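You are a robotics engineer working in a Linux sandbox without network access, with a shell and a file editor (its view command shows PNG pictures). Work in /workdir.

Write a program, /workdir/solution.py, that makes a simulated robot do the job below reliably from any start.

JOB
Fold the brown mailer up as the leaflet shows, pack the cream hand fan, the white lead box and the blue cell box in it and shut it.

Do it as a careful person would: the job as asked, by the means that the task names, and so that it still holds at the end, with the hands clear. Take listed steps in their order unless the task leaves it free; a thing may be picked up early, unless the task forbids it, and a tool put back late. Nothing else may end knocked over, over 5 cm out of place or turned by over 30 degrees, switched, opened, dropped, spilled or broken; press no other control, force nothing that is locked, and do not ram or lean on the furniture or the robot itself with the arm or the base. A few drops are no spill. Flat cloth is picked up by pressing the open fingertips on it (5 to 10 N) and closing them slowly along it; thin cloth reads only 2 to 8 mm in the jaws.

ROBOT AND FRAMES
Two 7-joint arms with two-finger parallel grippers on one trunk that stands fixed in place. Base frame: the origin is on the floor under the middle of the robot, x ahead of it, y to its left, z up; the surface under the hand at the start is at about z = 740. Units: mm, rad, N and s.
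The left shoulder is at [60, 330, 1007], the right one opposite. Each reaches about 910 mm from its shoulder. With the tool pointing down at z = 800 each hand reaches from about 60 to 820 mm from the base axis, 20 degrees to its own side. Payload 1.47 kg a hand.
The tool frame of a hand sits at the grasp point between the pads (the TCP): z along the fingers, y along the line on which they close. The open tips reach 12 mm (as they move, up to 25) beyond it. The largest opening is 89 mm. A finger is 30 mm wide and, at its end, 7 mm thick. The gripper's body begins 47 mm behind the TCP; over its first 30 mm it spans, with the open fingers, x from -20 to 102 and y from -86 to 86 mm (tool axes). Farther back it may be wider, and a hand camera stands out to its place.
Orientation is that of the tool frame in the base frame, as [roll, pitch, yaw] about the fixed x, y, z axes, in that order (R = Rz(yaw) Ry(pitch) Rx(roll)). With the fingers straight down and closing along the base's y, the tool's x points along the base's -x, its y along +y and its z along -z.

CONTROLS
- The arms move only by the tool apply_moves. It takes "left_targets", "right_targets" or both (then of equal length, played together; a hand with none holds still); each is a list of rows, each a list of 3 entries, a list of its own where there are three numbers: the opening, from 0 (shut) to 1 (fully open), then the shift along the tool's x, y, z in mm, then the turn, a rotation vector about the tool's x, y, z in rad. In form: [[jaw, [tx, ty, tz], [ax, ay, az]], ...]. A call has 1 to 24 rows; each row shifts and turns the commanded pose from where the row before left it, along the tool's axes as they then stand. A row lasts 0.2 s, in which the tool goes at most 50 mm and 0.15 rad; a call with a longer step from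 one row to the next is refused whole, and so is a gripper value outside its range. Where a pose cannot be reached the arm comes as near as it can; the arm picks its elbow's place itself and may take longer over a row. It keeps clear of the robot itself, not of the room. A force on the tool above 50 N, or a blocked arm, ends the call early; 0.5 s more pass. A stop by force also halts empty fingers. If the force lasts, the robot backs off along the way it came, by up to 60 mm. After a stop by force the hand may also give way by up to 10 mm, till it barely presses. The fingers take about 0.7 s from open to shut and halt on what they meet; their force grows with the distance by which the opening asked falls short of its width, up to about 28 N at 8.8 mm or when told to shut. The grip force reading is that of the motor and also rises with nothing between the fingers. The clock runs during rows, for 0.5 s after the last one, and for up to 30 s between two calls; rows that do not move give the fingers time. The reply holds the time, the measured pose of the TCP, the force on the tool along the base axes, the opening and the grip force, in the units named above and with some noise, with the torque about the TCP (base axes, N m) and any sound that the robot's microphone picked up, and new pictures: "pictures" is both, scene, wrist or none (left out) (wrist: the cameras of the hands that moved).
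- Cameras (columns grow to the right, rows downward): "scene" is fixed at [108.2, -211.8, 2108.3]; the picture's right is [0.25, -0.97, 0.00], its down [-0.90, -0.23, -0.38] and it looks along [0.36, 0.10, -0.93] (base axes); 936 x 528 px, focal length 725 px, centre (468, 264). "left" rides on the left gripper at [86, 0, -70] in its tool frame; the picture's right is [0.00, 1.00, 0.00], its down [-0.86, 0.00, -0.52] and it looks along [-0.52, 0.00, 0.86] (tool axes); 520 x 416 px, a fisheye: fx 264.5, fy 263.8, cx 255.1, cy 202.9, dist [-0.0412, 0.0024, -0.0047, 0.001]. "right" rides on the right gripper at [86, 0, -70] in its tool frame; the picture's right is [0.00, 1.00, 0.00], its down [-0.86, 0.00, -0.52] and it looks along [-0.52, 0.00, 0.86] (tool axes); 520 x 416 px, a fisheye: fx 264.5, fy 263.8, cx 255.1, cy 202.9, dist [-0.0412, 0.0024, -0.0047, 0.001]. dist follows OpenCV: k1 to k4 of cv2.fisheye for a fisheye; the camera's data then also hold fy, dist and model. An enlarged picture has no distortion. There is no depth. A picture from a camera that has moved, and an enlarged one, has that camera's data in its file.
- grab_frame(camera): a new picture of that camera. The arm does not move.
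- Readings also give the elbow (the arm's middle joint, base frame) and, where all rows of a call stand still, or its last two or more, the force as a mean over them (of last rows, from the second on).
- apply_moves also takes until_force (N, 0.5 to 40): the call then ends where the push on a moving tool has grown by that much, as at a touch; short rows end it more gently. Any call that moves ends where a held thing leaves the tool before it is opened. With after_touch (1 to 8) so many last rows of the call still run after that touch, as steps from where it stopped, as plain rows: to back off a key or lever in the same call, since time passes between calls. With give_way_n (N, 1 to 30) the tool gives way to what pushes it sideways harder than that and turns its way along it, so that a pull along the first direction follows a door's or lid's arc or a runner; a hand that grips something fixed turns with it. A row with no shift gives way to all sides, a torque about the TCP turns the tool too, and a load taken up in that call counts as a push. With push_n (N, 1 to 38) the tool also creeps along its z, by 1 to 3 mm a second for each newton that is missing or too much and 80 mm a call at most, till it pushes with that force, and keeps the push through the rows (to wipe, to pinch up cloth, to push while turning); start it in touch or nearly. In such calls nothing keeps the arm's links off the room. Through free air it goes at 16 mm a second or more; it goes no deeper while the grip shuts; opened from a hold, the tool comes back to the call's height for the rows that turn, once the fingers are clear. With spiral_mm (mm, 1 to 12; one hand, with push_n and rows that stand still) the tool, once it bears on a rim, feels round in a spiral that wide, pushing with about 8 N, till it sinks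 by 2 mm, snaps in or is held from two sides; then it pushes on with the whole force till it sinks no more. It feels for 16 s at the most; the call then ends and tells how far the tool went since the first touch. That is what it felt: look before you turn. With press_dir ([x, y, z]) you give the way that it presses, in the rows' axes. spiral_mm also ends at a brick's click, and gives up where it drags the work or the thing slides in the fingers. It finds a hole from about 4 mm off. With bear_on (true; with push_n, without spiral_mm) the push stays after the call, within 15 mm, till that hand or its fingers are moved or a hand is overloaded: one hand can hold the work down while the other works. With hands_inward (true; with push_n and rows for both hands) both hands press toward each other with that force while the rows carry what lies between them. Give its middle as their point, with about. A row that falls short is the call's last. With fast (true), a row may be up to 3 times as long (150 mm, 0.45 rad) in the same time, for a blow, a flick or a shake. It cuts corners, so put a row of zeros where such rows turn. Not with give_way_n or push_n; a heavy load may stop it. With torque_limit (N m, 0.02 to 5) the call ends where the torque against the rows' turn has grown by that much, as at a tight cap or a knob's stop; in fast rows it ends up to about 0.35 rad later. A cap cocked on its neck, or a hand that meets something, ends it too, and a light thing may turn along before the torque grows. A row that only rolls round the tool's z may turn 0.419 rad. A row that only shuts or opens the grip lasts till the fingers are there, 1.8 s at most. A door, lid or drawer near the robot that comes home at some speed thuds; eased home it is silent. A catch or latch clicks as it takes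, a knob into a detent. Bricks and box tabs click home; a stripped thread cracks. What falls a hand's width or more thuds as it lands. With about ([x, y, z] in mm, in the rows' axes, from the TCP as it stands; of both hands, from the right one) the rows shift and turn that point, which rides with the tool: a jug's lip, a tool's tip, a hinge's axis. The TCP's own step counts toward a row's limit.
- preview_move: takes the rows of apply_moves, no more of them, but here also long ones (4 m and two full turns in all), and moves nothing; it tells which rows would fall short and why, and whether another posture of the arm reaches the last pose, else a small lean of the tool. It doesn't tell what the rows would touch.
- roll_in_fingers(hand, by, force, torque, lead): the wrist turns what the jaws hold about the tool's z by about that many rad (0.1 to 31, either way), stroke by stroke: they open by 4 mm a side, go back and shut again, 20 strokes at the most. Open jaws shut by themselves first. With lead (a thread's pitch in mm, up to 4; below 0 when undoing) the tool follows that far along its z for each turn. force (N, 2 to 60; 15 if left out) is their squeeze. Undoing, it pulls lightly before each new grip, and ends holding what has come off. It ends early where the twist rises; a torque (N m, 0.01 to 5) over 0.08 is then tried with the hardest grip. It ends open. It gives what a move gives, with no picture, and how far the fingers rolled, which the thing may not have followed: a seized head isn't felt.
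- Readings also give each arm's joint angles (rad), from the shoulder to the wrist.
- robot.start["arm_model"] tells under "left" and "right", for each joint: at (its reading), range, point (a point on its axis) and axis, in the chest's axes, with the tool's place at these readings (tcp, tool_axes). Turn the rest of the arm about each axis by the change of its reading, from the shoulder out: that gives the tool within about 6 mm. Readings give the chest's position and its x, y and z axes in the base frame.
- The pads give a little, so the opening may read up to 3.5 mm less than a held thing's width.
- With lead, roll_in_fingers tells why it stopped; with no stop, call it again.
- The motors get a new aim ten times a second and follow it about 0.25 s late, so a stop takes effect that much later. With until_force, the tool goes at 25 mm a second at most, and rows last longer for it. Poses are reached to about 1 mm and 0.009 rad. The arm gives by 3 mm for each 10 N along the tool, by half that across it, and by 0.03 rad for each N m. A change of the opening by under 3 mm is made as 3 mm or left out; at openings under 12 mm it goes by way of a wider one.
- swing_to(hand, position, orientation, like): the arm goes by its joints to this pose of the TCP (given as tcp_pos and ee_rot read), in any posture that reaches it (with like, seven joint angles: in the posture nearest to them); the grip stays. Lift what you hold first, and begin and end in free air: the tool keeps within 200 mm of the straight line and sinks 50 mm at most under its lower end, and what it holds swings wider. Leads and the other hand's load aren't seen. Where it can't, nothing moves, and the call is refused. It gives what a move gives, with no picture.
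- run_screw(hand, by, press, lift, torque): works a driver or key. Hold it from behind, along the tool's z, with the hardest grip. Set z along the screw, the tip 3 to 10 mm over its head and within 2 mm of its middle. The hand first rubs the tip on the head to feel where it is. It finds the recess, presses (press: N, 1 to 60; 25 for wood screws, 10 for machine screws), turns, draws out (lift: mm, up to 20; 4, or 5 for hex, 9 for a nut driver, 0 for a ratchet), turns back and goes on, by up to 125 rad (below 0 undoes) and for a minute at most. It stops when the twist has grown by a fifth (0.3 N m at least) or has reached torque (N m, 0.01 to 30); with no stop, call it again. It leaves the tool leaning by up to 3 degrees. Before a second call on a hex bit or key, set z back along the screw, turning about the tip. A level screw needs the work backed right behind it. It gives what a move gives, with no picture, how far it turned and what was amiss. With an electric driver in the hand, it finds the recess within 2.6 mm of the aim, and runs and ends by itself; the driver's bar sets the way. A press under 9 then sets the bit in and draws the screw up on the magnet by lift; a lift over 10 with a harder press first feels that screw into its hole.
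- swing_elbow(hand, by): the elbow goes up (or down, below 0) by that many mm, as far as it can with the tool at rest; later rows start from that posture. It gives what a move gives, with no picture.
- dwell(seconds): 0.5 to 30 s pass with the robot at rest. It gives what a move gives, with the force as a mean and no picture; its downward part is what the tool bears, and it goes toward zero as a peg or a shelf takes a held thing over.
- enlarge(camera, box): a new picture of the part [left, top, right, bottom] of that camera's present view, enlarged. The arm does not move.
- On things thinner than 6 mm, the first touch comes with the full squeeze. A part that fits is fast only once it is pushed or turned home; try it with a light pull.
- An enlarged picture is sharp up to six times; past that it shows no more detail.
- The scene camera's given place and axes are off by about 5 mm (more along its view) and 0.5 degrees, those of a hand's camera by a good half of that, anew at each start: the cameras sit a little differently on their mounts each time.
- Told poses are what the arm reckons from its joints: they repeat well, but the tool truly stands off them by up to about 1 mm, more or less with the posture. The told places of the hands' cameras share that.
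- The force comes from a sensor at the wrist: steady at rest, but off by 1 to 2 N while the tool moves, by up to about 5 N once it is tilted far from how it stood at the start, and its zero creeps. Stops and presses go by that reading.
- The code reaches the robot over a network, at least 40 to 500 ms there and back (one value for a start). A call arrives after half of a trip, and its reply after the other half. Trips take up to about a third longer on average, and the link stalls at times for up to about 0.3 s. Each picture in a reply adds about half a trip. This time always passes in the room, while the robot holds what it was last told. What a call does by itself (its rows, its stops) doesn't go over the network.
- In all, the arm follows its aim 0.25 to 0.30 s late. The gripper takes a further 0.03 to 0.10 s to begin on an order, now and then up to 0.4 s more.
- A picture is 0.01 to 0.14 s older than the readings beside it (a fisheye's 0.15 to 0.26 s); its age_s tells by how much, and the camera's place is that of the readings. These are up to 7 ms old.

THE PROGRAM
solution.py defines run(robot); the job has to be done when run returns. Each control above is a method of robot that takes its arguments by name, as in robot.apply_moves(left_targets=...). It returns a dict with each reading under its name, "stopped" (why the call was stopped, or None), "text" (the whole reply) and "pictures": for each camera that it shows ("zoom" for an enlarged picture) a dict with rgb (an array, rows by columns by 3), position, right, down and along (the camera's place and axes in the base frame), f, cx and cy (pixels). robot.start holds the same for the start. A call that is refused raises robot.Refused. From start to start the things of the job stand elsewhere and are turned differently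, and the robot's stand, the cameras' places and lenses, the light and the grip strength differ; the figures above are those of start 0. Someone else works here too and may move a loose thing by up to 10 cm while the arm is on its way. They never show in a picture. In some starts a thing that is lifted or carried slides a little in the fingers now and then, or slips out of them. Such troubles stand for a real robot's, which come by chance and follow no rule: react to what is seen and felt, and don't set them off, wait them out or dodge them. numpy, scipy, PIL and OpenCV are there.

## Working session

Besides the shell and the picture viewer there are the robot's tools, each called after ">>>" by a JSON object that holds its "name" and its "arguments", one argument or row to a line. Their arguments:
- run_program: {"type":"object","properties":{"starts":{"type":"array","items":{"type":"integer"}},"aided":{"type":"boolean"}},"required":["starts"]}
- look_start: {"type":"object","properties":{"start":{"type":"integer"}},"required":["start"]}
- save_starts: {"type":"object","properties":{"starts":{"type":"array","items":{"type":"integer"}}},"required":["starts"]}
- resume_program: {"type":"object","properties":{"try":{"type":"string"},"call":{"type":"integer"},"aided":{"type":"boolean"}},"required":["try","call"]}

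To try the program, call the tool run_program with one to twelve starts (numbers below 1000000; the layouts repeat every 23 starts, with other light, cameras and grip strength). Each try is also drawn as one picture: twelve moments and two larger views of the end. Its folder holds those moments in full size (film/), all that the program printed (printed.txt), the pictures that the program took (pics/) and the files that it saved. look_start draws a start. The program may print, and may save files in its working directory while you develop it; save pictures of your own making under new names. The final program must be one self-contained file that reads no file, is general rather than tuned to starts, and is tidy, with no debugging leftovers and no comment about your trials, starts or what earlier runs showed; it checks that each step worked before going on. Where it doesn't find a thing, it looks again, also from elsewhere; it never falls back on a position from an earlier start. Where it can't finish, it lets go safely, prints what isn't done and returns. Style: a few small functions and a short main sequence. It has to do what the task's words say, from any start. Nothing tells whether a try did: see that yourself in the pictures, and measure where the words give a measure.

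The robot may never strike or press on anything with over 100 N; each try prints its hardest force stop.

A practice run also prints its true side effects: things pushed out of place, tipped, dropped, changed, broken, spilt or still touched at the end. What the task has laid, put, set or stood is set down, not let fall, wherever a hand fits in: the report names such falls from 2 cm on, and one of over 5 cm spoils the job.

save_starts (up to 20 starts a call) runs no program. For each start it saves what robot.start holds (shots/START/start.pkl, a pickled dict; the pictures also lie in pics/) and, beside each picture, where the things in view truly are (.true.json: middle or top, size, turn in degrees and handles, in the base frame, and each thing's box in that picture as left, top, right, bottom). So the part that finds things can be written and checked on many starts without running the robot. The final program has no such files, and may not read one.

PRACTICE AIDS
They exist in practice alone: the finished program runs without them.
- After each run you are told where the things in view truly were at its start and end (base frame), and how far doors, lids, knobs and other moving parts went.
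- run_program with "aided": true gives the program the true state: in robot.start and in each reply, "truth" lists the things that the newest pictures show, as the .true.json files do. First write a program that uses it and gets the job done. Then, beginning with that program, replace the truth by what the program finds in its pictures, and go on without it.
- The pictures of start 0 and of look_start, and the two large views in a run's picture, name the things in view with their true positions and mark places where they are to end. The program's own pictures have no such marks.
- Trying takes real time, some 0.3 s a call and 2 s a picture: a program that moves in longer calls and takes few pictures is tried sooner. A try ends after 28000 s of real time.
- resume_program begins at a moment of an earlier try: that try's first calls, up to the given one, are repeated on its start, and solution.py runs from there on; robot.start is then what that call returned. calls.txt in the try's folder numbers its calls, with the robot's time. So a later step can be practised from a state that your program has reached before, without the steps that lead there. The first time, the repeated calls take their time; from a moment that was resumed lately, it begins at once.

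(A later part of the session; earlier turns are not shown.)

```bash
cd /workdir; ls; ls dev dev/p; wc -l dev/p/*.py; cat dev/mk; cat dev/p/a_core.py
```

```text
__pycache__
dev
pics
runs
shots
solution.py
start0
dev:
blank.png
blankview.py
c1.py
c2.py
col.py
cut
ds.pkl
ds.py
e1.py
e2.py
e3.py
e4.py
e5.py
e6.py
e7.py
e8.py
ed.py
flips.py
g1.png
g2.png
gist
gripview.py
handview.py
jn.py
jv.py
kin_test.py
layout.py
leaf.png
lg
lib0.py
lidsim
m_fold_keep.py
minisim.py
mk
mk.sh
mock.py
msim.py
off.py
old
orthos.png
orthos.py
p
poses.pkl
pr
rp
scenes0.png
scenes1.png
scenes2.png
scenes3.png
scenes_rest.png
sheet.png
sheet.py
study.py
study2.py
study3.py
survey.py
t1.py
t2.py
tape.py
v1.py
v2.py
v3.py
v4.py
v5.py
v6.py
vt.py

dev/p:
a_core.py
b_model.py
d_see.py
e_find.py
k_items.py
m_fold.py
n_lid.py
x_main.py
y_dev.py
  203 dev/p/a_core.py
   62 dev/p/b_model.py
  110 dev/p/d_see.py
  178 dev/p/e_find.py
  112 dev/p/k_items.py
  224 dev/p/m_fold.py
   76 dev/p/n_lid.py
   67 dev/p/x_main.py
   70 dev/p/y_dev.py
 1102 total
#!/bin/bash
cat /workdir/dev/p/*.py > /workdir/solution.py && python3 -m py_compile /workdir/solution.py
"""Folds the brown mailer, packs the fan and the two small boxes in it and shuts it."""
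import re
from collections import namedtuple
from contextlib import suppress
from itertools import cycle

import cv2
import numpy as np
from scipy.spatial.transform import Rotation as Rot

TABLE, OPEN = 740.0, 88.8
HAND = {1: 'right', -1: 'left'}
U, V, Z = np.eye(3)


def unit(v):
    return np.asarray(v, float) / np.linalg.norm(v)


def cos(deg):
    return np.cos(np.radians(deg))


def sin(deg):
    return np.sin(np.radians(deg))


def pose(p=(0, 0, 0), R=np.eye(3)):
    T = np.eye(4)
    T[:3, :3], T[:3, 3] = R, p
    return T


def turned(axis, deg, about=(0, 0, 0)):
    R = cv2.Rodrigues(unit(axis) * np.radians(deg))[0]
    return pose(about - R @ about, R)


def step_between(A, B):
    """Shift and turn that take pose A to pose B, in A's axes."""
    D = np.linalg.inv(A) @ B
    return D[:3, 3], Rot.from_matrix(D[:3, :3]).as_rotvec()


def tip_reach(gap):
    """How far the fingertips stand beyond the TCP at this opening."""
    return np.sqrt(55 ** 2 - (gap / 2 - 8.9) ** 2) - 29.8


def tips(p, lean=(0, 0), cam=V, gap=0, off=(0, 0, 0)):
    """Hand pose with the fingertips (plus off, in tool axes) at p. The hand leans by
    lean degrees toward +u and +v, and its camera stands out toward cam."""
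    z = -unit([*np.tan(np.radians(lean)), 1])
    x = unit(cam - z * (cam @ z))
    R = np.column_stack([x, np.cross(z, x), z])
    return pose(p - R @ (np.array(off) + [0, 0, tip_reach(gap)]), R)


def on_table(x, y, yaw, z=0):
    return pose((x, y, TABLE + z)) @ turned(Z, yaw)


def place_of(T):
    return [T[0, 3], T[1, 3], np.degrees(np.arctan2(T[1, 0], T[0, 0]))]


def from_shoulder(s, T):
    return np.hypot(T[0, 3] - 60, T[1, 3] + 330 * s)


def apart(A, B):
    return np.linalg.norm(A[:3, 3] - B[:3, 3])


def between(A, B, share):
    shift, turn = step_between(A, B)
    return A @ pose(shift * share, Rot.from_rotvec(turn * share).as_matrix())


class Stuck(Exception):
    """A step has not worked."""


class Rig:
    """Both arms, moved by poses in the mailer's frame, and all that is known of the scene."""

    def __init__(self, robot):
        self.robot, self.reading = robot, robot.start
        self.aim = {s: self.measured(s) for s in HAND}
        self.gap = {s: self.opening(s) for s in HAND}
        self.error = {camera: np.zeros(6) for camera in ('scene', 'left', 'right')}
        self.box, self.edge, self.fold, self.items, self.clicks = on_table(430, 0, -90), None, {}, {}, 0

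    def call(self, name, **args):
        try:
            self.reading = getattr(self.robot, name)(**args)
        except self.robot.Refused as why:
            raise Stuck(f'{name} was refused: {why}')
        self.clicks += str(self.reading.get('heard')).count('click')

    def pictures(self):
        return sorted(self.reading['pictures'].items())

    def measured(self, s):
        r, h = self.reading, HAND[s]
        return pose(r[h + '_tcp_pos'], Rot.from_euler('xyz', r[h + '_ee_rot']).as_matrix())

    def here(self, s):
        return np.linalg.inv(self.box) @ self.aim[s]

    def opening(self, s):
        return self.reading[HAND[s] + '_finger_gap']

    def force(self, s):
        return self.box[:3, :3].T @ self.reading[HAND[s] + '_contact_force']

    def attempt(self, paths, gaps=None, speed=45, turn=0.14, rest=0, **options):
        """Take the hands through their lists of poses, all in step. Tells whether they got there."""
        paths = {s: [self.box @ T for T in (p if isinstance(p, list) else [p])] for s, p in paths.items()}
        self.gap.update(gaps or {})
        ways = {s: [self.aim[s]] for s in paths}
        for i in range(max(map(len, paths.values()))):
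            legs = {s: (ways[s][-1], p[min(i, len(p) - 1)]) for s, p in paths.items()}
            n = int(max(np.max(np.linalg.norm(step_between(*leg), axis=1) / [speed, turn]) for leg in legs.values()) + 0.999) or 1
            for s, leg in legs.items():
                ways[s] += [between(*leg, k / n) for k in range(1, n + 1)]
        ways = {s: way + way[-1:] * rest for s, way in ways.items()}
        last = len(ways[s]) - 1
        for first in range(0, last, 24):
            parts = {s: way[first:first + 25] for s, way in ways.items()}
            rows = {HAND[s] + '_targets': [[min(1.0, self.gap[s] / OPEN), *(x.tolist() for x in step_between(A, B))]
                                           for A, B in zip(part, part[1:])] for s, part in parts.items()}
            self.call('apply_moves', **rows, **{k: v for k, v in options.items() if k != 'pictures' or first + 24 >= last})
            off = max(apart(part[-1], self.measured(s)) for s, part in parts.items())
            short = self.reading['stopped'] or 'out of reach' in self.reading['text'] and off > 6
            for s, part in parts.items():
                self.aim[s] = self.measured(s) if short or 'push_n' in options else part[-1]
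            slipped = re.search(r'row (\d+) \((\w+) hand\): the held thing left', self.reading['stopped'] or '')
            if slipped and any(self.gap[s] and HAND[s] == slipped[2] for s in HAND):  # open fingers have only brushed something
                ways = {s: [np.linalg.inv(self.box) @ T for T in way[first + int(slipped[1]):]] for s, way in ways.items()}
                return self.attempt(ways, None, speed, turn, **options)
            if short:
                return False
        return True

    def move(self, paths, gaps=None, **options):
        if not self.attempt(paths, gaps, **options):
            raise Stuck(self.reading['stopped'] or 'an arm falls short of its aim')

    def shift(self, s, d, **options):
        self.move({s: pose(d) @ self.here(s)}, **options)

    def grip(self, s, gap):
        self.attempt({s: self.here(s)}, {s: gap})
        return self.opening(s)

    def bear(self, s, T, force, rest):
        self.attempt({s: T}, rest=rest, push_n=force, bear_on=True, press_dir=(-self.aim[s][2, :3]).tolist())

    def press(self, s, T, force=15, braced=(0, 0, 0)):
        """Bring the tips down to T and keep bearing on what lies there, braced against a coming push."""
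        self.move({s: pose(4 * Z) @ T}, speed=12)
        self.bear(s, self.here(s), force, 4)
        self.bear(s, pose((self.force(s) - braced) * [0.45, 0.45, 0]) @ self.here(s), force, 2)

    def lift(self, s, d):
        """Leave a contact; the arm's give is then gone from its reading."""
        self.shift(s, d)
        self.aim[s] = self.measured(s)

    def raise_elbow(self, s):
        with suppress(Stuck):
            self.call('swing_elbow', hand=HAND[s], by=200)

    def unwind(self, s):
        """Bring an arm whose wrist has flipped or whose shoulder has wound up, and so reaches less far, back to its usual posture."""
        joints = self.reading[HAND[s] + '_joint angles']
        if joints[5] < 0 or abs(joints[2]) > 2.2:
            with suppress(Stuck):
                self.move({s: tips((s * 320, -80, 340), (s * 18, -20))})
                self.swing(s, tips((s * 320, -80, 340)))

    def holds(self, s):
        return self.gap[s] == 0 and self.opening(s) > 12

    def let_go(self):
        """Set down what is carried, free both hands and draw them back along their fingers."""
        for s in HAND:
            self.aim[s] = self.measured(s)
            if self.holds(s):
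                self.attempt({s: pose((20 - self.here(s)[2, 3]) * Z) @ self.here(s)}, speed=5, until_force=4)
            if self.gap[s] == 0 and self.opening(s) > 1.5:
                self.grip(s, self.opening(s) + 16)
        for s in sorted(HAND, key=lambda s: -self.here(s)[2, 3]):
            self.attempt({s: self.here(s) @ pose(-70 * Z)}, speed=20)

    def swing(self, s, T):
        """Go to T by the joints, into a posture with the elbow up and the wrist unwound."""
        T = self.box @ T
        aside = np.arctan2(T[1, 3] + 330 * s, T[0, 3] - 60)
        self.call('swing_to', hand=HAND[s], position=T[:3, 3].tolist(), like=[s * aside + 0.2, 0.1, -0.2, 2.1, 0, 1.0, aside],
                  orientation=Rot.from_matrix(T[:3, :3]).as_euler('xyz').tolist())
        self.aim[s] = self.measured(s)
```

```bash
cd /workdir; cat dev/p/m_fold.py
```

```text
def lifting_side(rig):
    """The side on which the front wall lies nearer to the table's edge; if it is about level, that of the farther arm."""
    return 1 if rig.box[:3, 0] @ rig.edge[:3, 1] < np.clip(rig.box[1, 3] / 1000, -0.06, 0.06) else -1


def overhang(rig):
    """How far the blank may stand out past the table's edge: less where the robot's stand is close to it."""
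    return np.interp(rig.edge[:3, 3] @ rig.edge[:3, 1], [210, 260], [10, 18])


def overhanging(rig):
    """Where the blank has to lie for a finger to get under the end of its front wall, past the table's
    edge and at an easy distance from the lifting arm's shoulder."""
    s, (along, inward) = lifting_side(rig), rig.edge[:3, :2].T
    end = np.linalg.inv(rig.edge) @ rig.box @ [s * 98, -HALF_V - WALL, 0, 1]
    place = pose(-(end[1] + overhang(rig) + 15 * abs(rig.box[:3, 0] @ inward)) * inward) @ rig.box
    while from_shoulder(s, place @ pose((s * 98, -205, 0))) < 365:
        place = pose(-s * 2 * along) @ place
    return place


def working_spot(rig, deepest=175):
    """The place within easy reach of both arms, no further from the edge than the flat lid has room for."""
    inward = rig.edge[:3, 1]
    edge = rig.edge[:3, 3] @ inward
    return pose(inward * np.clip(450, edge + 95, edge + deepest) + TABLE * Z, rig.edge[:3, :3])


def drag_to_edge(rig):
    for _ in range(7):
        s, way = -lifting_side(rig), step_between(rig.box, overhanging(rig))[0]
        if abs(rig.edge[:3, 1] @ rig.box[:3, :3] @ way) < overhang(rig) / 4 and np.linalg.norm(way) < 15:
            return
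        touch = tips((0, 60, CARD), gap=OPEN)
        rig.move({s: pose(25 * Z) @ touch}, {s: OPEN})
        rig.press(s, touch, 6)
        rig.note('drag', way)  # DEV
        rig.attempt({s: pose(1.4 * way + 2 * unit(way)) @ rig.here(s)}, speed=5, push_n=6)
        rig.lift(s, 40 * Z)
        look(rig)
    raise Stuck("the blank does not slide to the table's edge")


def fold_front_wall(rig):
    """One finger of the open hand dips past the table's edge, feels for the wall, lifts it and creases it down over the floor."""
    def at(deg, deeper=0):
        tip_on = deg > 72
        p = panel('front', front=deg) @ [s * 98, -HALF_V - WALL + 10 * tip_on + deeper, 0, 1]
        return tips(p[:3], (0, -18), -s * U, OPEN, (0, -s * OPEN / 2, 0 if tip_on else -10))
    drag_to_edge(rig)
    s = lifting_side(rig)
    holder, beyond = tips((-s * 25, 52, CARD + 6), (-s * 25, 0), -s * U, OPEN), at(0, -4)
    rig.move({s: pose(70 * Z) @ beyond @ pose(-25 * Z), -s: pose(30 * Z) @ holder}, {s: OPEN, -s: OPEN})
    rig.press(-s, holder, 20, 2 * V)
    rig.move({s: beyond @ pose(-25 * Z)})
    rig.attempt({s: beyond}, speed=5, until_force=5)
    if apart(rig.here(s), beyond) > 8:
        raise Stuck('the finger does not get down past the front wall')
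    rig.attempt({s: at(0, 12)}, speed=1.5, until_force=3)
    felt = np.clip(rig.here(s)[1, 3] - at(0)[1, 3], -2, 4)
    rig.note('felt', felt)  # DEV
    rig.move({s: [at(deg, np.interp(deg, [20, 45], [felt + 4.5, 1])) for deg in (2, *range(5, 41, 5))]}, speed=8)
    rig.move({s: [at(deg) for deg in range(48, 121, 8)]}, speed=12)
    rig.move({s: [at(deg) for deg in range(124, 153, 4)]}, rest=2)
    rig.move({s: [at(deg) for deg in range(132, 59, -20)] + [pose(60 * Z) @ at(60)]})
    rig.lift(-s, 110 * Z)


def pinch_front_wall(rig, s, u=60, lean=18):
    grasp = tips((s * u, -HALF_V, 42), (s * lean, 0), s * U)
    rig.move({s: pose((0, -14, 60)) @ grasp}, {s: 70}, rest=1)
    rig.move({s: [pose(-10 * V) @ grasp, grasp]}, speed=25)
    if not 1 < rig.grip(s, 0) < 7:
        raise Stuck('the front wall is not between the fingers')
    return grasp


def slide(rig, s, place):
    """Slide the mailer to a place by its front wall. The hand keeps its grip."""
    grasp = pinch_front_wall(rig, s)
    rig.box = place
    rig.move({s: [pose(Z) @ grasp, grasp], -s: lookout(-s)}, speed=25, turn=0.07, rest=2, pictures='wrist')
    rig.fold['front'] = 90
    measure(rig, rig.pictures(), {name: rig.fold[name] for name in ('back', 'lid')})
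    rig.fold['front'] = 70
    return rig.here(s)


def centre(rig):
    spot = working_spot(rig, 270)
    shift, turn = step_between(rig.box, spot)
    if np.linalg.norm(shift) > 30 or abs(turn[2]) > 0.15:
        slide(rig, -1, spot)
        rig.grip(-1, 50)
        rig.lift(-1, 90 * Z)
        look(rig, back=90)


def behind_lid(s, deg, u, r, lean):
    """Shut fingertips against the outside of the back wall or lid, which stand at deg, r from the floor's crease."""
    back = np.interp(deg, [110, 165], [15, 6])
    return tips((s * u, HALF_V + r * cos(deg) + back * sin(deg), r * sin(deg) - back * cos(deg)), (s * lean[0], lean[1]))


def under_wing(s, deg):
    return behind_lid(s, deg, 123, 155, (np.interp(deg, [35, 95], [78, 50]), np.interp(deg, [35, 95], [-20, 30])))


def set_down(rig, s, grasp, finger):
    """Hand -s lowers the tipped mailer onto the fingers of hand s. Gives how far its wall has slid in the grip."""
    rig.attempt({-s: grasp, s: finger}, speed=4, until_force=12)
    rig.move({s: finger})
    rig.note('slid', rig.here(-s)[2, 3] - grasp[2, 3] + rig.force(-s)[2] / 4)  # DEV
    return rig.here(-s)[2, 3] - grasp[2, 3]


def raise_lid(rig, s):
    """The other hand slides the blank to the working spot by its front wall and tips it up, so that
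    hand s gets under the lid's wing and can raise the lid and the back wall together."""
    grasp, under = slide(rig, -s, working_spot(rig)), under_wing(s, 32)
    rig.move({-s: turned(V, -s * 23, -s * FLAP_END * U) @ grasp, s: pose((s * 117, -90, 130)) @ under}, {s: 0}, speed=30)
    rig.move({s: [pose((s * 97, 0, 60)) @ under, pose((s * 67, 0, 6)) @ under]})
    rig.move({s: pose(-s * 16 * U) @ under}, speed=20)
    set_down(rig, s, grasp, under)
    rig.grip(-s, 60)
    holder = tips((-s * 25, -5, CARD + 4), (-s * 20, -14), -s * U)
    rig.shift(-s, 80 * Z)
    rig.move({-s: [pose(120 * Z) @ holder, pose(50 * Z) @ holder]}, {-s: 0})
    rig.press(-s, holder)
    rig.move({s: [under_wing(s, deg) for deg in range(35, 96, 10)]}, speed=20, rest=1)
    rig.move({s: [under_wing(s, deg) for deg in range(85, 34, -10)]}, speed=30)
    rig.lift(-s, 110 * Z)


def fold_back_wall(rig, s):
    """Crease the back wall down over the floor, so that it stays upright when it has sprung back."""
    raise_lid(rig, s)
    holder = tips((-s * 166, -10, CARD + 7), (-s * 36, 0), V - s * U)
    rig.move({-s: [pose((-s * 20, 0, 100)) @ holder, pose(20 * Z) @ holder]})
    rig.press(-s, holder, 20, -3 * V)
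    over = [behind_lid(s, 97, 30, 120, (38, 32)), behind_lid(s, 100, -30, 80, (30, 26))]
    over += [behind_lid(s, deg, -40, 54, (22, np.interp(deg, [104, 140], [22, 0]))) for deg in range(106, 171, 8)]
    rig.move({s: [under_wing(s, deg) for deg in range(45, 96, 10)] + over[:3]}, speed=20)
    rig.move({s: over[3:]}, speed=5, rest=2)
    rig.call('dwell', seconds=7)
    rig.move({s: over[-2:1:-2] + [behind_lid(s, 82, 0, 80, (25, 24)), behind_lid(s, 76, 230, 110, (28, 15))]}, speed=30)
    rig.lift(-s, (-s * 30, 0, 110))


def fold_ears(rig, s):
    """Walk the shut fingertips round each ear's hinge until it lies close to its wall.
    The other hand holds the floor down, and its body keeps the lid from tipping forward."""
    def back(deg):
        at = s * (115 + np.interp(deg, [-60, 0, 90], [52, 63, 50])), 114
        return against(panel('back_ear', s, back=87, back_ear=deg), at, (s * 34, np.interp(deg, [-60, 0, 120, 165], [4, -4, -14, -26])), s * U)

    def front(deg):
        return against(panel('front_ear', s, front=68, front_ear=deg), (s * 167, -105), (s * 15, 0), s * U)

    holder = tips((-s * 65, 14, CARD), cam=-s * U)
    rig.move({-s: [pose((-s * 150, -20, 120)) @ holder, pose((-s * 40, -50, 100)) @ holder, pose((0, -25, 40)) @ holder],
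              s: [pose((s * 100, -120, 60)) @ back(-75), pose((s * 80, 30, 40)) @ back(-75)]}, {s: 0, -s: 0})
    rig.press(-s, holder, 18)
    rig.move({s: pose((0, 30, 40)) @ back(-75)})
    for ear, first, last in ((back, -75, 166), (front, -45, 160)):
        rig.move({s: pose((105 - ear(first)[2, 3]) * Z) @ ear(first)}, rest=1)
        rig.move({s: ear(first)}, speed=25)
        rig.move({s: [ear(deg) for deg in [*range(first, last, 15), last]]}, speed=15, rest=1)
        rig.move({s: [ear(135), ear(105), ear(70), pose((s * 50, 0, 70)) @ ear(60)]})
    rig.lift(-s, (-s * 40, -50, 100))


def straighten_back(rig, s):
    """Push the lid from behind until the back wall stands nearly upright: its ears then
    lie under the side walls' tops, and the lid's wings are still clear of the rising flaps."""
    way = [behind_lid(s, 70, 230, 110, (28, 15)), behind_lid(s, 72, 60, 110, (28, 24))]
    rig.move({s: way}, {s: 0})
    rig.move({s: behind_lid(s, 86, 60, 110, (28, 24))}, speed=8, rest=1)
    rig.move({s: way[::-1]})


def fold_side(rig, s):
    """Raise the side flap, roll its inner wall over the ears and push its tabs along the floor to their slots."""
    def under(deg):
        spin = np.interp(deg, [50, 90], [0, 90])
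        return against(panel('outer', s, outer=deg), (s * 228, -10), (s * np.interp(deg, [40, 90], [62, 25]), 0), cos(spin) * V + s * sin(spin) * U)

    def over(deg):
        P = panel('inner', s, outer=90, top=min(deg, 95), inner=max(deg - 95, 0))
        return against(P, (s * np.interp(deg, [0, 90, 120, 150], [228, 233, 236, 247]), -10), (s * np.interp(deg, [0, 60, 150], [25, 15, -12]), 0), s * U)

    start = tips((s * 216, -10, 66), (s * 62, 0))
    grasp = pinch_front_wall(rig, -s, 38, 25)
    if rig.fold['back'] < 88:
        straighten_back(rig, s)
    rig.move({s: pose((s * 90, 0, 70)) @ start}, {s: 0})
    pivot = HALF_U if rig.fold.get(HAND[-s] + '_outer', 0) > 45 else FLAP_END
    rig.move({-s: turned(V, -s * np.degrees(np.arcsin(112 / (pivot + 228))), -s * pivot * U) @ grasp}, speed=30)
    rig.move({s: [pose((s * 60, 0, 5)) @ start, start]}, speed=25)
    if set_down(rig, s, grasp, under(42)) * (pivot + 228) / (pivot - 38) > 24:
        raise Stuck('the mailer has slid in the fingers')
    rig.bear(-s, rig.here(-s), 15, 3)
    rig.snap()  # DEV
    rig.move({s: [under(deg) for deg in range(50, 91, 10)]}, speed=15)
    rig.snap()  # DEV
    rig.fold.update({f'{HAND[s]}_{name}': deg for name, deg in dict(top=87, inner=93, front_ear=90, back_ear=90).items()})
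    low = tips((s * 75, -10, 9), (-s * 14, 0), s * U)
    rig.move({s: [over(deg) for deg in range(15, 156, 10)] + [low]}, speed=12, until_force=22)
    rig.snap()  # DEV
    rig.attempt({s: low}, rest=20, push_n=27, press_dir=(low[:3, :3].T @ unit([s, 0, 0.15])).tolist())
    rig.lift(s, -s * 40 * U)
    rig.move({s: [tips((s * 84, -10, 90), cam=s * U), tips((s * 170, -10, 140), cam=s * U)]}, speed=25)
    rig.grip(-s, 50)
    rig.lift(-s, 90 * Z)


def seat_tabs(rig, s):
    """Press on top of the doubled side wall, which sends its tabs down into their slots."""
    seat = tips((s * 114, -10, 72), cam=s * U)
    rig.move({s: [pose((s * 20, 0, 70)) @ seat, pose(10 * Z) @ seat]}, {s: 0})
    rig.attempt({s: pose(-12 * Z) @ seat}, speed=3, until_force=15)
    rig.move({s: pose((s * 60, 0, 70)) @ seat})
```

```bash
cd /workdir; cat dev/p/n_lid.py dev/p/x_main.py dev/p/y_dev.py
```

```text
def fold_wings(rig):
    """Both hands pinch a wing from above; each in turn bends its own in while the other steadies the lid."""
    def grasp(s, deg, back_off=0):
        upright = tips((s * 143, HALF_V, 180), (s * 24, 0), -s * U)
        return panel('wing', s, back=90, wing=deg) @ np.linalg.inv(panel('back', back=90)) @ upright @ pose(-back_off * Z)
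    rig.move({s: pose((s * 40, -90, 20)) @ grasp(s, 0, 55) for s in HAND}, {s: 70 for s in HAND})
    rig.move({s: [grasp(s, 0, 55), grasp(s, 0)] for s in HAND}, speed=25)
    rig.move({s: grasp(s, 0) for s in HAND}, {s: 0 for s in HAND})
    for s in HAND:
        rig.move({s: [grasp(s, deg) for deg in (*range(20, 121, 20), 100, 80, 60)]}, speed=15)
    rig.attempt({s: grasp(s, 60) for s in HAND}, {s: 24 for s in HAND})
    rig.move({s: [grasp(s, 60, 55), pose((s * 70, -20, 0)) @ grasp(s, 60, 55)] for s in HAND})


def over_wing(s, u):
    return tips((s * u, HALF_V, 160), (s * 65, 0), s * U, 64)


def flatten_wings(rig):
    """From both sides at once, slide the open jaws over the lid's edges and squeeze the wings flat against it."""
    rig.move({s: [pose((s * 30, 0, 50)) @ over_wing(s, 175), over_wing(s, 165)] for s in HAND}, {s: 64 for s in HAND}, rest=1)
    rig.move({s: over_wing(s, 78) for s in HAND}, speed=10)
    rig.attempt({s: over_wing(s, 78) for s in HAND}, {s: 0 for s in HAND})
    rig.call('dwell', seconds=1)


def fold_tuck(rig, s=1):
    """Sweep the tuck flap forward while the other hand still holds the lid."""
    def sweep(deg):
        return against(panel('tuck', back=90, tuck=deg), (s * 20, 337), (s * 25, np.interp(deg, [0, 60], [10, 0])), s * U)
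    def leave(h):
        rig.grip(h, 64)
        rig.move({h: over_wing(h, 170)}, speed=20)
    flatten_wings(rig)
    leave(s)
    rig.move({s: [pose((s * 160, 30, 10)) @ sweep(0), pose(30 * V) @ sweep(0)]}, {s: 0}, rest=1)
    rig.move({s: [sweep(deg) for deg in (*range(0, 121, 15), 120, 100, 75, 50)] + [pose((s * 60, 0, 40)) @ sweep(50)]}, speed=12)
    leave(-s)


def lead_flap_in(rig, s=1):
    """The open jaws of hand s straddle the lid's front edge, bend the tuck flap under and lead it in behind
    the front wall; the other hand keeps the mailer from sliding back."""
    def astride(lid, flap, reach=47, lean=0):
        p = panel('tuck', back=90, lid=lid, tuck=flap) @ [0, 294 + reach, 0, 1]
        return tips(p[:3], (0, lean), s * U, 56, (0, s * 28, 0))
    def bent(lid, lean, flap=118):
        return astride(lid, flap, 56 * cos(lid + lean) / sin(flap), lean)
    def on_lid(lid):
        p = panel('lid', back=90, lid=lid) @ [0, 250, 0, 1]
        return tips(p[:3], (0, 0), s * U, 60, (0, -s * 30, 0))
    stop = against(panel('back', back=90), (0, HALF_V + 30), (-s * 55, 36))
    way_in = [pose((-s * 185, 20, 100)) @ stop, pose((-s * 120, 28, 50)) @ stop, pose((-s * 40, 25, 10)) @ stop]
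    first = np.clip(rig.fold['lid'], 0, 35)
    bend = [astride(first + more, flap) for more, flap in ((0, 45), (2, 60), (9, 74), (20, 90))]
    bend += [bent(lid, lean) for lid, lean in ((35, 0), (45, -4), (55, -9), (60, -11)) if lid > first + 24]
    rig.move({-s: way_in, s: pose(25 * Z) @ bend[0]}, {-s: 0, s: 56}, rest=1)
    rig.move({-s: [pose(15 * V) @ stop, stop]}, speed=15)
    rig.move({s: bend}, speed=12)
    rig.move({s: [bent(66, -14), bent(74, -18)]}, speed=5)
    rig.move({s: on_lid(75)}, {s: 60}, speed=5)
    rig.move({s: [on_lid(81), on_lid(88)]}, speed=8)
    rig.move({s: pose(45 * Z) @ rig.here(s), -s: way_in[::-1]})


def press_lid(rig, s=1):
    """Press the lid home. Tells whether it went down level with the walls."""
    top = tips((0, -48, 67.5), cam=s * U)
    rig.move({s: [pose((s * 40, 0, 90)) @ top, pose(40 * Z) @ top]}, {s: 0})
    rig.attempt({s: pose(-4 * Z) @ top}, speed=5, until_force=18)
    height = rig.measured(s)[2, 3] - (rig.box @ top)[2, 3]
    rig.note('lid top', height)  # DEV
    rig.move({s: pose(70 * Z) @ top})
    return height < 6


def fold(rig, what, action, **ranges):
    """Do a folding step until each named crease (lowest angle, first guess, highest angle) stands within its range."""
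    for _ in range(7):
        rig.note('==', what)  # DEV
        try:
            action(rig)
        except Stuck as trouble:
            print(f'Trouble in trying to {what}:', trouble)
            rig.let_go()
        look(rig, **{name: usual for name, (_, usual, _) in ranges.items()})
        if all(low <= rig.fold[name] <= high for name, (low, _, high) in ranges.items()):
            return
    raise Stuck(f'could not {what}')


def lock_side(rig, s):
    """Fold a side wall and seat it, until both of its tabs have been heard to click home."""
    side, clicks = HAND[s], rig.clicks
    for _ in range(3):
        fold(rig, f'fold the {side} side', lambda rig: fold_side(rig, s), **{side + '_outer': (80, 90, 100)})
        seat_tabs(rig, s)
        if rig.clicks >= clicks + 2:
            return
    raise Stuck(f'the {side} tabs do not click home')


def shut(rig):
    fold(rig, 'lead the tuck flap in', lead_flap_in, lid=(70, 78, 100), tuck=(76, 95, 150))
    for _ in range(3):
        level = press_lid(rig)
        look(rig, lid=80)
        if level and rig.fold['lid'] > 81:
            return
    raise Stuck('the lid does not stay down')


def job(rig):
    pictures = survey(rig)
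    clear_space(rig, pictures, [rig.box, overhanging(rig), working_spot(rig), working_spot(rig, 270)])
    look(rig)
    fold(rig, 'raise the front wall', fold_front_wall, front=(58, 75, 100))
    sides = cycle(HAND)
    fold(rig, 'raise the back wall', lambda rig: fold_back_wall(rig, next(sides)), back=(80, 97, 110), left_back_ear=(-80, -38, 30), right_back_ear=(-80, -38, 30))
    centre(rig)
    for s, side in HAND.items():
        fold(rig, f'turn the {side} ears in', lambda rig: fold_ears(rig, s), **{f'{side}_{end}_ear': (66, 83, 130) for end in ('front', 'back')})
    for s in HAND:
        lock_side(rig, s)
    rig.fold.update(front=89, back=90, left_outer=90, right_outer=90, lid=0)
    for name in ITEMS:
        rig.note('==', name)  # DEV
        pack(rig, name)
    look(rig, left_wing=0, right_wing=0, lid=0)
    fold(rig, 'bend the wings in', fold_wings, left_wing=(45, 58, 110), right_wing=(45, 58, 110))
    fold(rig, 'bend the tuck flap in', fold_tuck, left_wing=(87, 100, 125), right_wing=(87, 93, 125), tuck=(45, 60, 100), lid=(-15, 0, 15))
    shut(rig)


def run(robot):
    rig = Rig(robot)
    try:
        job(rig)
    except Stuck as trouble:
        print('Not done:', trouble)
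        rig.let_go()

np.set_printoptions(precision=1, suppress=True, linewidth=200)
import pickle, zlib, os, sys, time
REPLAY = None
SNAP = ()
class Tape:
    """records replies; plays the first ones back when a try is resumed"""
    def __init__(s, robot):
        s.refused = []; s.robot = robot; s.Refused = robot.Refused; s.log = [('start', s.pack(robot.start))]; s.old = []; s.start = robot.start
        if REPLAY and not globals().get('MOCK'):
            s.old = pickle.load(open(f'/workdir/runs/{REPLAY[0]}/tape.pkl', 'rb'))[:REPLAY[1] + 1]
            s.log = s.old[:1]; s.start = s.unpack(s.old[0][1])
    def pack(s, r): return None if globals().get('MOCK') else zlib.compress(pickle.dumps(dict(r)), 1)
    def unpack(s, b): return pickle.loads(zlib.decompress(b))
    def live(s): return len(s.log) >= len(s.old)
    def __getattr__(s, name):
        def f(**a):
            if not s.live():
                n, b = s.old[len(s.log)]; assert n == name, (len(s.log), n, name)
                s.log.append((n, b)); return s.unpack(b)
            try: r = getattr(s.robot, name)(**a)
            except s.Refused as e: s.refused.append((len(s.log), name, str(e))); raise
            s.log.append((name, s.pack(r))); return r
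        return f
    def save(s):
        if not globals().get('MOCK'): pickle.dump(s.log, open('tape.pkl', 'wb'))
def short(k): return ''.join(w[0] for w in k.replace('_', ' ').split())
class DevRig(Rig):
    def __init__(self, robot):
        super().__init__(Tape(robot)); self.truth = {}; self.take(self.reading); self.lines = []; self.sc = self.reading['pictures']['scene']; DevRig.me = self
    def take(self, r):
        self.last = {x['name']: x for x in r.get('truth', []) or []}
        for k, x in self.last.items():
            if k in ITEMS and k in self.truth and np.linalg.norm(np.subtract(x['centre'], self.truth[k]['centre'])) > 3:
                self.note('   moved', k, (np.linalg.inv(self.box) @ [*x['centre'], 1])[:3], 'yaw', x['yaw'] - place_of(self.box)[2], 'tilt', x['tilt'])
        self.truth.update(self.last)
    def note(self, *a):
        self.lines.append(' '.join(f'{x:.3g}' if isinstance(x, (float, np.floating)) else str(x) for x in a))
    def call(self, name, **a):
        try: super().call(name, **a)
        except Stuck as e: self.note('!! refused', str(e)[:150]); raise
        r = self.reading; f = sys._getframe(1)
        while f.f_code.co_name in ('attempt', 'move', 'shift', 'grip', 'bear', 'press', 'lift', 'swing'): f = f.f_back
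        hands = [s for s in (-1, 1) if HAND[s] + '_targets' in a or name != 'apply_moves']
        odd = [(r['stopped'] or '').replace('as much as was asked', 'asked.')[:90]] + [l for l in r['text'].split('\n') if 'out of reach' in l] + [str(r.get('heard') or '')]
        if f.f_code.co_name != 'raise_elbow': self.note(len(self.robot.log) - 1, f"t{r['time']:.0f} {f.f_code.co_name}:{f.f_lineno}", *(f"{HAND[s][0]}{np.int32((np.linalg.inv(self.box) @ self.measured(s) @ [0, 0, tip_reach(self.opening(s)), 1])[:3].round())} F{np.int32(self.force(s).round())} g{self.opening(s):.0f}" for s in hands), *('!! ' + x for x in odd if x))
        if r.get('truth'): self.take(r)
        if f.f_code.co_name in SNAP and self.robot.live(): self.snap()
    def state(self):
        m = self.last.get('brown mailer'); d = ''
        if m: d = f"d={np.array(place_of(np.linalg.inv(self.box) @ on_table(*m['centre'][:2], m['yaw'])))} t{m['tilt']}"
        return d + ' ' + ' '.join(f"{short(k[13:])}={x['now']:.0f}" for k, x in sorted(self.last.items()) if 'now' in x and abs(x['now']) > 2.5)
    def snap(self, half=260):
        if not self.truth or not self.robot.live() or globals().get('MOCK'): return
        c = self.sc; d = self.box[:3, 3] + self.box[:3, 1] * 40 + [0, 0, 60] - c['position']; z = d @ c['along']
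        u = c['cx'] + c['f'] * (d @ c['right']) / z; v = c['cy'] + c['f'] * (d @ c['down']) / z; r = half * c['f'] / z
        self.take(self.robot.robot.enlarge(camera='scene', box=[int(b) for b in (max(0, u - r * 1.3), max(0, v - r), min(936, u + r * 1.3), min(528, v + r))]))
        self.note('   snap', self.state())
    def compare(self, x, names, miss, seen):
        old, self.box = self.box, on_table(*x[:3])
        self.note('LOOK', np.array(x[:3]), 'moved', np.array(place_of(np.linalg.inv(old) @ self.box)), f'miss {miss:.3f} seen {seen:.2f}', *(f'{short(k)}={v:.0f}' for k, v in zip(names, x[3:])), '| true', self.state())
        self.box = old
Rig, plain_run = DevRig, run
def run(robot):
    t = time.time()
    try: plain_run(robot)
    finally:
        me = DevRig.me; me.robot.save()
        if not globals().get('MOCK'): open('log.txt', 'w').write('\n'.join(me.lines) + '\n')
        print([l for l in me.lines if l.startswith('==')][-1:], f'{time.time() - t:.0f}s real')
```

```bash
cd /workdir; cat dev/p/b_model.py dev/p/d_see.py
```

```text
# The mailer's frame: u to the right, v toward the lid, z up, from the middle of the floor's underside.
HALF_U, HALF_V, CARD, WALL, FLAP_END = 118.2, 76.4, 2.8, 67.0, 259.5
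PANELS = {  # parent, a point of the crease, and the outline of the flat blank's right half
    'floor': (None, None, [(0, -76.4), (118.2, -76.4), (118.2, 76.4), (0, 76.4)]),
    'front': ('floor', -HALF_V * V, [(0, -76.4), (115.1, -76.4), (115.1, -143.5), (11, -143.5), (0, -133)]),
    'back': ('floor', HALF_V * V, [(0, 76.4), (115.1, 76.4), (115.1, 144.9), (0, 144.9)]),
    'front_ear': ('front', 115.1 * U, [(115.1, -78), (186.5, -78), (186.5, -126), (162, -138.5), (115.1, -142)]),
    'back_ear': ('back', 115.1 * U, [(115.1, 78), (186.5, 78), (186.5, 126), (162, 138.5), (115.1, 142)]),
    'outer': ('floor', HALF_U * U, [(118.2, -76.4), (186.2, -76.4), (186.2, 76.4), (118.2, 76.4)]),
    'top': ('outer', 186.2 * U, [(186.2, -73), (193.1, -73), (193.1, 73), (186.2, 73)]),
    'inner': ('top', 193.1 * U, [(193.1, -73), (258, -71), (260.5, -50), (260.5, 50), (258, 71), (193.1, 73)]),
    'lid': ('back', 144.9 * V, [(0, 144.9), (107.5, 144.9), (107.5, 294), (0, 294)]),
    'wing': ('lid', 107.5 * U, [(107.5, 147), (122, 150), (144, 170), (165.5, 207), (165.5, 266), (107.5, 287)]),
    'tuck': ('lid', 294 * V, [(0, 294), (102.5, 294), (102.5, 337), (95, 350), (82, 356), (0, 356)])}


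def panel(name, s=1, **fold):
    """Pose of a panel on side s, with the named creases bent by so many degrees."""
    parent, crease, _ = PANELS[name]
    if parent is None:
        return np.eye(4)
    crease = crease * [s, 1, 1]
    bend = fold.get(name, fold.get(f'{HAND[s]}_{name}', 0))
    return panel(parent, s, **fold) @ turned((crease[1], -crease[0], 0), bend, crease + CARD / 2 * Z)


def slab(outline, low, high):
    return np.array([(x, y, z, 1.0) for x, y in outline for z in (low, high)])


def mailer_solids(place, **fold):
    return [slab(outline, 0, CARD) * [s, 1, 1, 1] @ (place @ panel(name, s, **fold)).T
            for name, (_, _, outline) in PANELS.items() for s in HAND]


def against(P, at, lean, cam=V):
    """Shut fingertips against the outer face of the panel with pose P, at a point of the flat blank."""
    T, outside = tips((P @ [*at, CARD / 2, 1])[:3], lean, cam), -P[:3, 2]
    return pose(outside * (3 + np.abs(outside @ T[:3, :2]) @ [13, 5])) @ T



def bar(first, last, width, low, high):
    return slab([(x, y) for x in (first, last) for y in (-width / 2, width / 2)], low, high)


def disc(x, radius, low, high):
    return slab([(x + radius * cos(a), radius * sin(a)) for a in range(0, 360, 15)], low, high)


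# Hand, colours, convex solids, the grip (along the item, width, height of the tips) and the place in the mailer (u, v, turn, lean).
Item = namedtuple('Item', 'hand colours solids along width height berth')
ITEMS = {
    'cream hand fan': Item(-1, ['pale'], [np.vstack([disc(49.5, 47, 3, 8), disc(49.5, 35, 0, 41)]),
                                          np.vstack([bar(-93, 10, 36, 2, 8), bar(-76, 10, 36, 8, 28)])], -18, 36, 8, (-9, 9, 210, -11)),
    'white lead box': Item(1, ['pale'], [bar(-37, 37, 30, 0, 20)], 0, 30, 11, (48, -46, 0, -15)),
    'blue cell box': Item(1, ['blue', 'pale'], [bar(-37, 37, 22, 0, 22)], 13, 22, 12, (52, -3, 18, 0))}


def item_solids(name, place):
    return [corners @ place.T for corners in ITEMS[name].solids]


GROUND = ['table', 'floor']


def balanced(rgb):
    """A picture with its tint and brightness set so that the table's green is the same in any light."""
    r, g, b = np.float32(rgb).transpose(2, 0, 1)
    green = (r < 0.75 * g - 3) & (b < 1.1 * g) & (g > 30)
    cast, level = (np.median(b[green] / g[green]) / 0.87, np.median(g[green])) if green.mean() > 0.02 else (1, 100)
    return np.float32(np.dstack([r * cast ** 0.6, g, b / cast]) * 100 / level)


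def colours(rgb):
    """Masks of the colours of the scene."""
    r, g, b = cv2.GaussianBlur(rgb, (0, 0), 0.8).transpose(2, 0, 1)
    blue = (b > 1.15 * g + 4) & (b + r > 1.95 * g)
    ground = (r < 0.84 * g - 3) & (b + r < 1.9 * g)
    card = (r > 1.07 * g) & (g > 1.22 * b + 2) & (r < 1.6 * g) & (g < 1.8 * b)
    return {'table': ground & (b < 1.08 * g), 'floor': ground & (b > 1.12 * g), 'card': card, 'blue': blue,
            'pale': (r > 0.88 * g) & (r < 1.25 * g) & (r > 110) & ~card & ~blue}


def camera_pose(picture, error):
    """The told place of a camera, put right by its mounting error (mm and degrees along its own axes)."""
    told = pose(picture['position'], np.column_stack([picture[k] for k in ('right', 'down', 'along')]))
    return told @ pose(error[:3], cv2.Rodrigues(np.radians(error[3:]))[0])


def sample(picture, rays):
    """The colours that a picture shows along rays in its camera's axes; black where it shows nothing of use."""
    rgb, (x, y, z) = balanced(picture['rgb']), np.moveaxis(rays, -1, 0)
    scale = 1 / np.maximum(z, 1e-6)
    if picture.get('model') == 'fisheye':
        out = np.hypot(x, y) + 1e-9
        angle = np.arctan2(out, z)
        scale = np.minimum(angle, 1.4) * np.polyval([*picture['dist'][::-1], 1], np.minimum(angle, 1.4) ** 2) / out
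        rgb[int(picture['cy'] + 0.5 * picture['fy']):] = 0  # the gripper's body
    columns, rows = picture['cx'] + picture['f'] * scale * x, picture['cy'] + picture.get('fy', picture['f']) * scale * y
    return cv2.remap(rgb, *np.clip([columns, rows], -9, 9999).astype(np.float32), cv2.INTER_LINEAR)


def plan_view(picture, error, frame, reach, step):
    """Colour masks of a square in the plane of a frame; rows go along its y and columns along its x."""
    x, y = np.meshgrid(*[np.arange(-reach, reach + 1, step)] * 2)
    T = np.linalg.inv(camera_pose(picture, error)) @ frame
    return colours(sample(picture, np.dstack([x, y]) @ T[:3, :2].T + T[:3, 3]))


class Outline:
    """Where a picture shows a colour, and where the background, round the given solids; free of distortion."""
    SIZE = 560

    def __init__(self, picture, error, solids, colour, background):
        corners = np.vstack(solids) @ np.linalg.inv(camera_pose(picture, error)).T
        ahead = (corners.min(0) + corners.max(0))[:3] / 2
        radius = np.linalg.norm(corners[:, :3] - ahead, axis=1).max() + 40
        self.picture, self.f = picture, self.SIZE / 2 * np.linalg.norm(ahead) / radius
        self.turn = pose(R=Rot.align_vectors([unit(ahead)], [Z])[0].as_matrix())
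        x, y = (np.indices([self.SIZE] * 2)[::-1] - self.SIZE / 2) / self.f
        masks = colours(sample(picture, np.dstack([x, y, np.ones_like(x)]) @ self.turn[:3, :3].T))
        self.rgb = np.uint8(np.clip(sample(picture, np.dstack([x, y, np.ones_like(x)]) @ self.turn[:3, :3].T), 0, 255))  # DEV
        fore, back = (cv2.GaussianBlur(np.any([masks[c] for c in names], 0).astype(np.float32), (0, 0), 1 + self.f / picture['f'])
                      for names in (colour, background))
        self.known = np.uint8(fore + back > 0.6) * 255
        self.shown = self.shrunk(np.uint8(fore > back) * 255)

    def shrunk(self, mask):
        return cv2.resize(mask & self.known, None, fx=0.25, fy=0.25, interpolation=cv2.INTER_AREA).astype(np.float32) / 255

    def drawn(self, solids, error):
        T, mask = np.linalg.inv(camera_pose(self.picture, error) @ self.turn), np.zeros_like(self.known)
        for corners in solids:
            p = corners @ T.T
            pixels = 16 * (self.f * p[:, :2] / np.maximum(p[:, 2:3], 10) + self.SIZE / 2)
            cv2.fillConvexPoly(mask, cv2.convexHull(pixels.astype(np.int32)), 255, shift=4)
        return mask


def fit(pictures, colour, background, model, unknowns):
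    """Tune the unknowns (each a first guess, its spread and a small step) from coarse to fine, until the solids that
    model makes of them match the pictures. Gives the values, the share of the area that misses and the share in view."""
    def masks(x):
        solids, errors = model(x)
        return [o.drawn(solids, errors[camera]) for o, (camera, _) in zip(outlines, pictures)]

    def misses(x, blur):
        return np.concatenate([cv2.GaussianBlur(o.shrunk(m) - o.shown, (0, 0), blur).ravel() for o, m in zip(outlines, masks(x))])

    guess, spread, step = np.array(unknowns, float).T
    x, stiff, (solids, errors) = guess.copy(), np.diag(0.05 / spread ** 2), model(guess)
    outlines = [Outline(picture, errors[camera], solids, colour, background) for camera, picture in pictures]
    for blur in (7, 3, 1.2):
        for _ in range(10):
            J = np.array([(misses(x + d, blur) - misses(x - d, blur)) / (2 * d.sum()) for d in np.diag(step)])
            change = np.linalg.solve(J @ J.T + stiff, stiff @ (guess - x) - J @ misses(x, blur))
            size = np.abs(change / step).max() / blur
            x += change / max(1, size / 3)
            if size < 0.08:
                break
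    whole = masks(x)
    seen = [o.shrunk(m) for o, m in zip(outlines, whole)]
    fit.last = outlines, seen  # DEV
    wrong = sum((np.abs(m - o.shown) * cv2.dilate(m, np.ones((13, 13)))).sum() for o, m in zip(outlines, seen))
    return x, (wrong + 1) / (np.sum(seen) + 1), np.sum(seen) / (np.count_nonzero(whole) / 16 + 1)


def lying(T, turn_step):
    """The unknowns of a thing that lies on the table near T."""
    return list(zip(place_of(T), (50, 50, 30), (1.5, 1.5, turn_step)))
```

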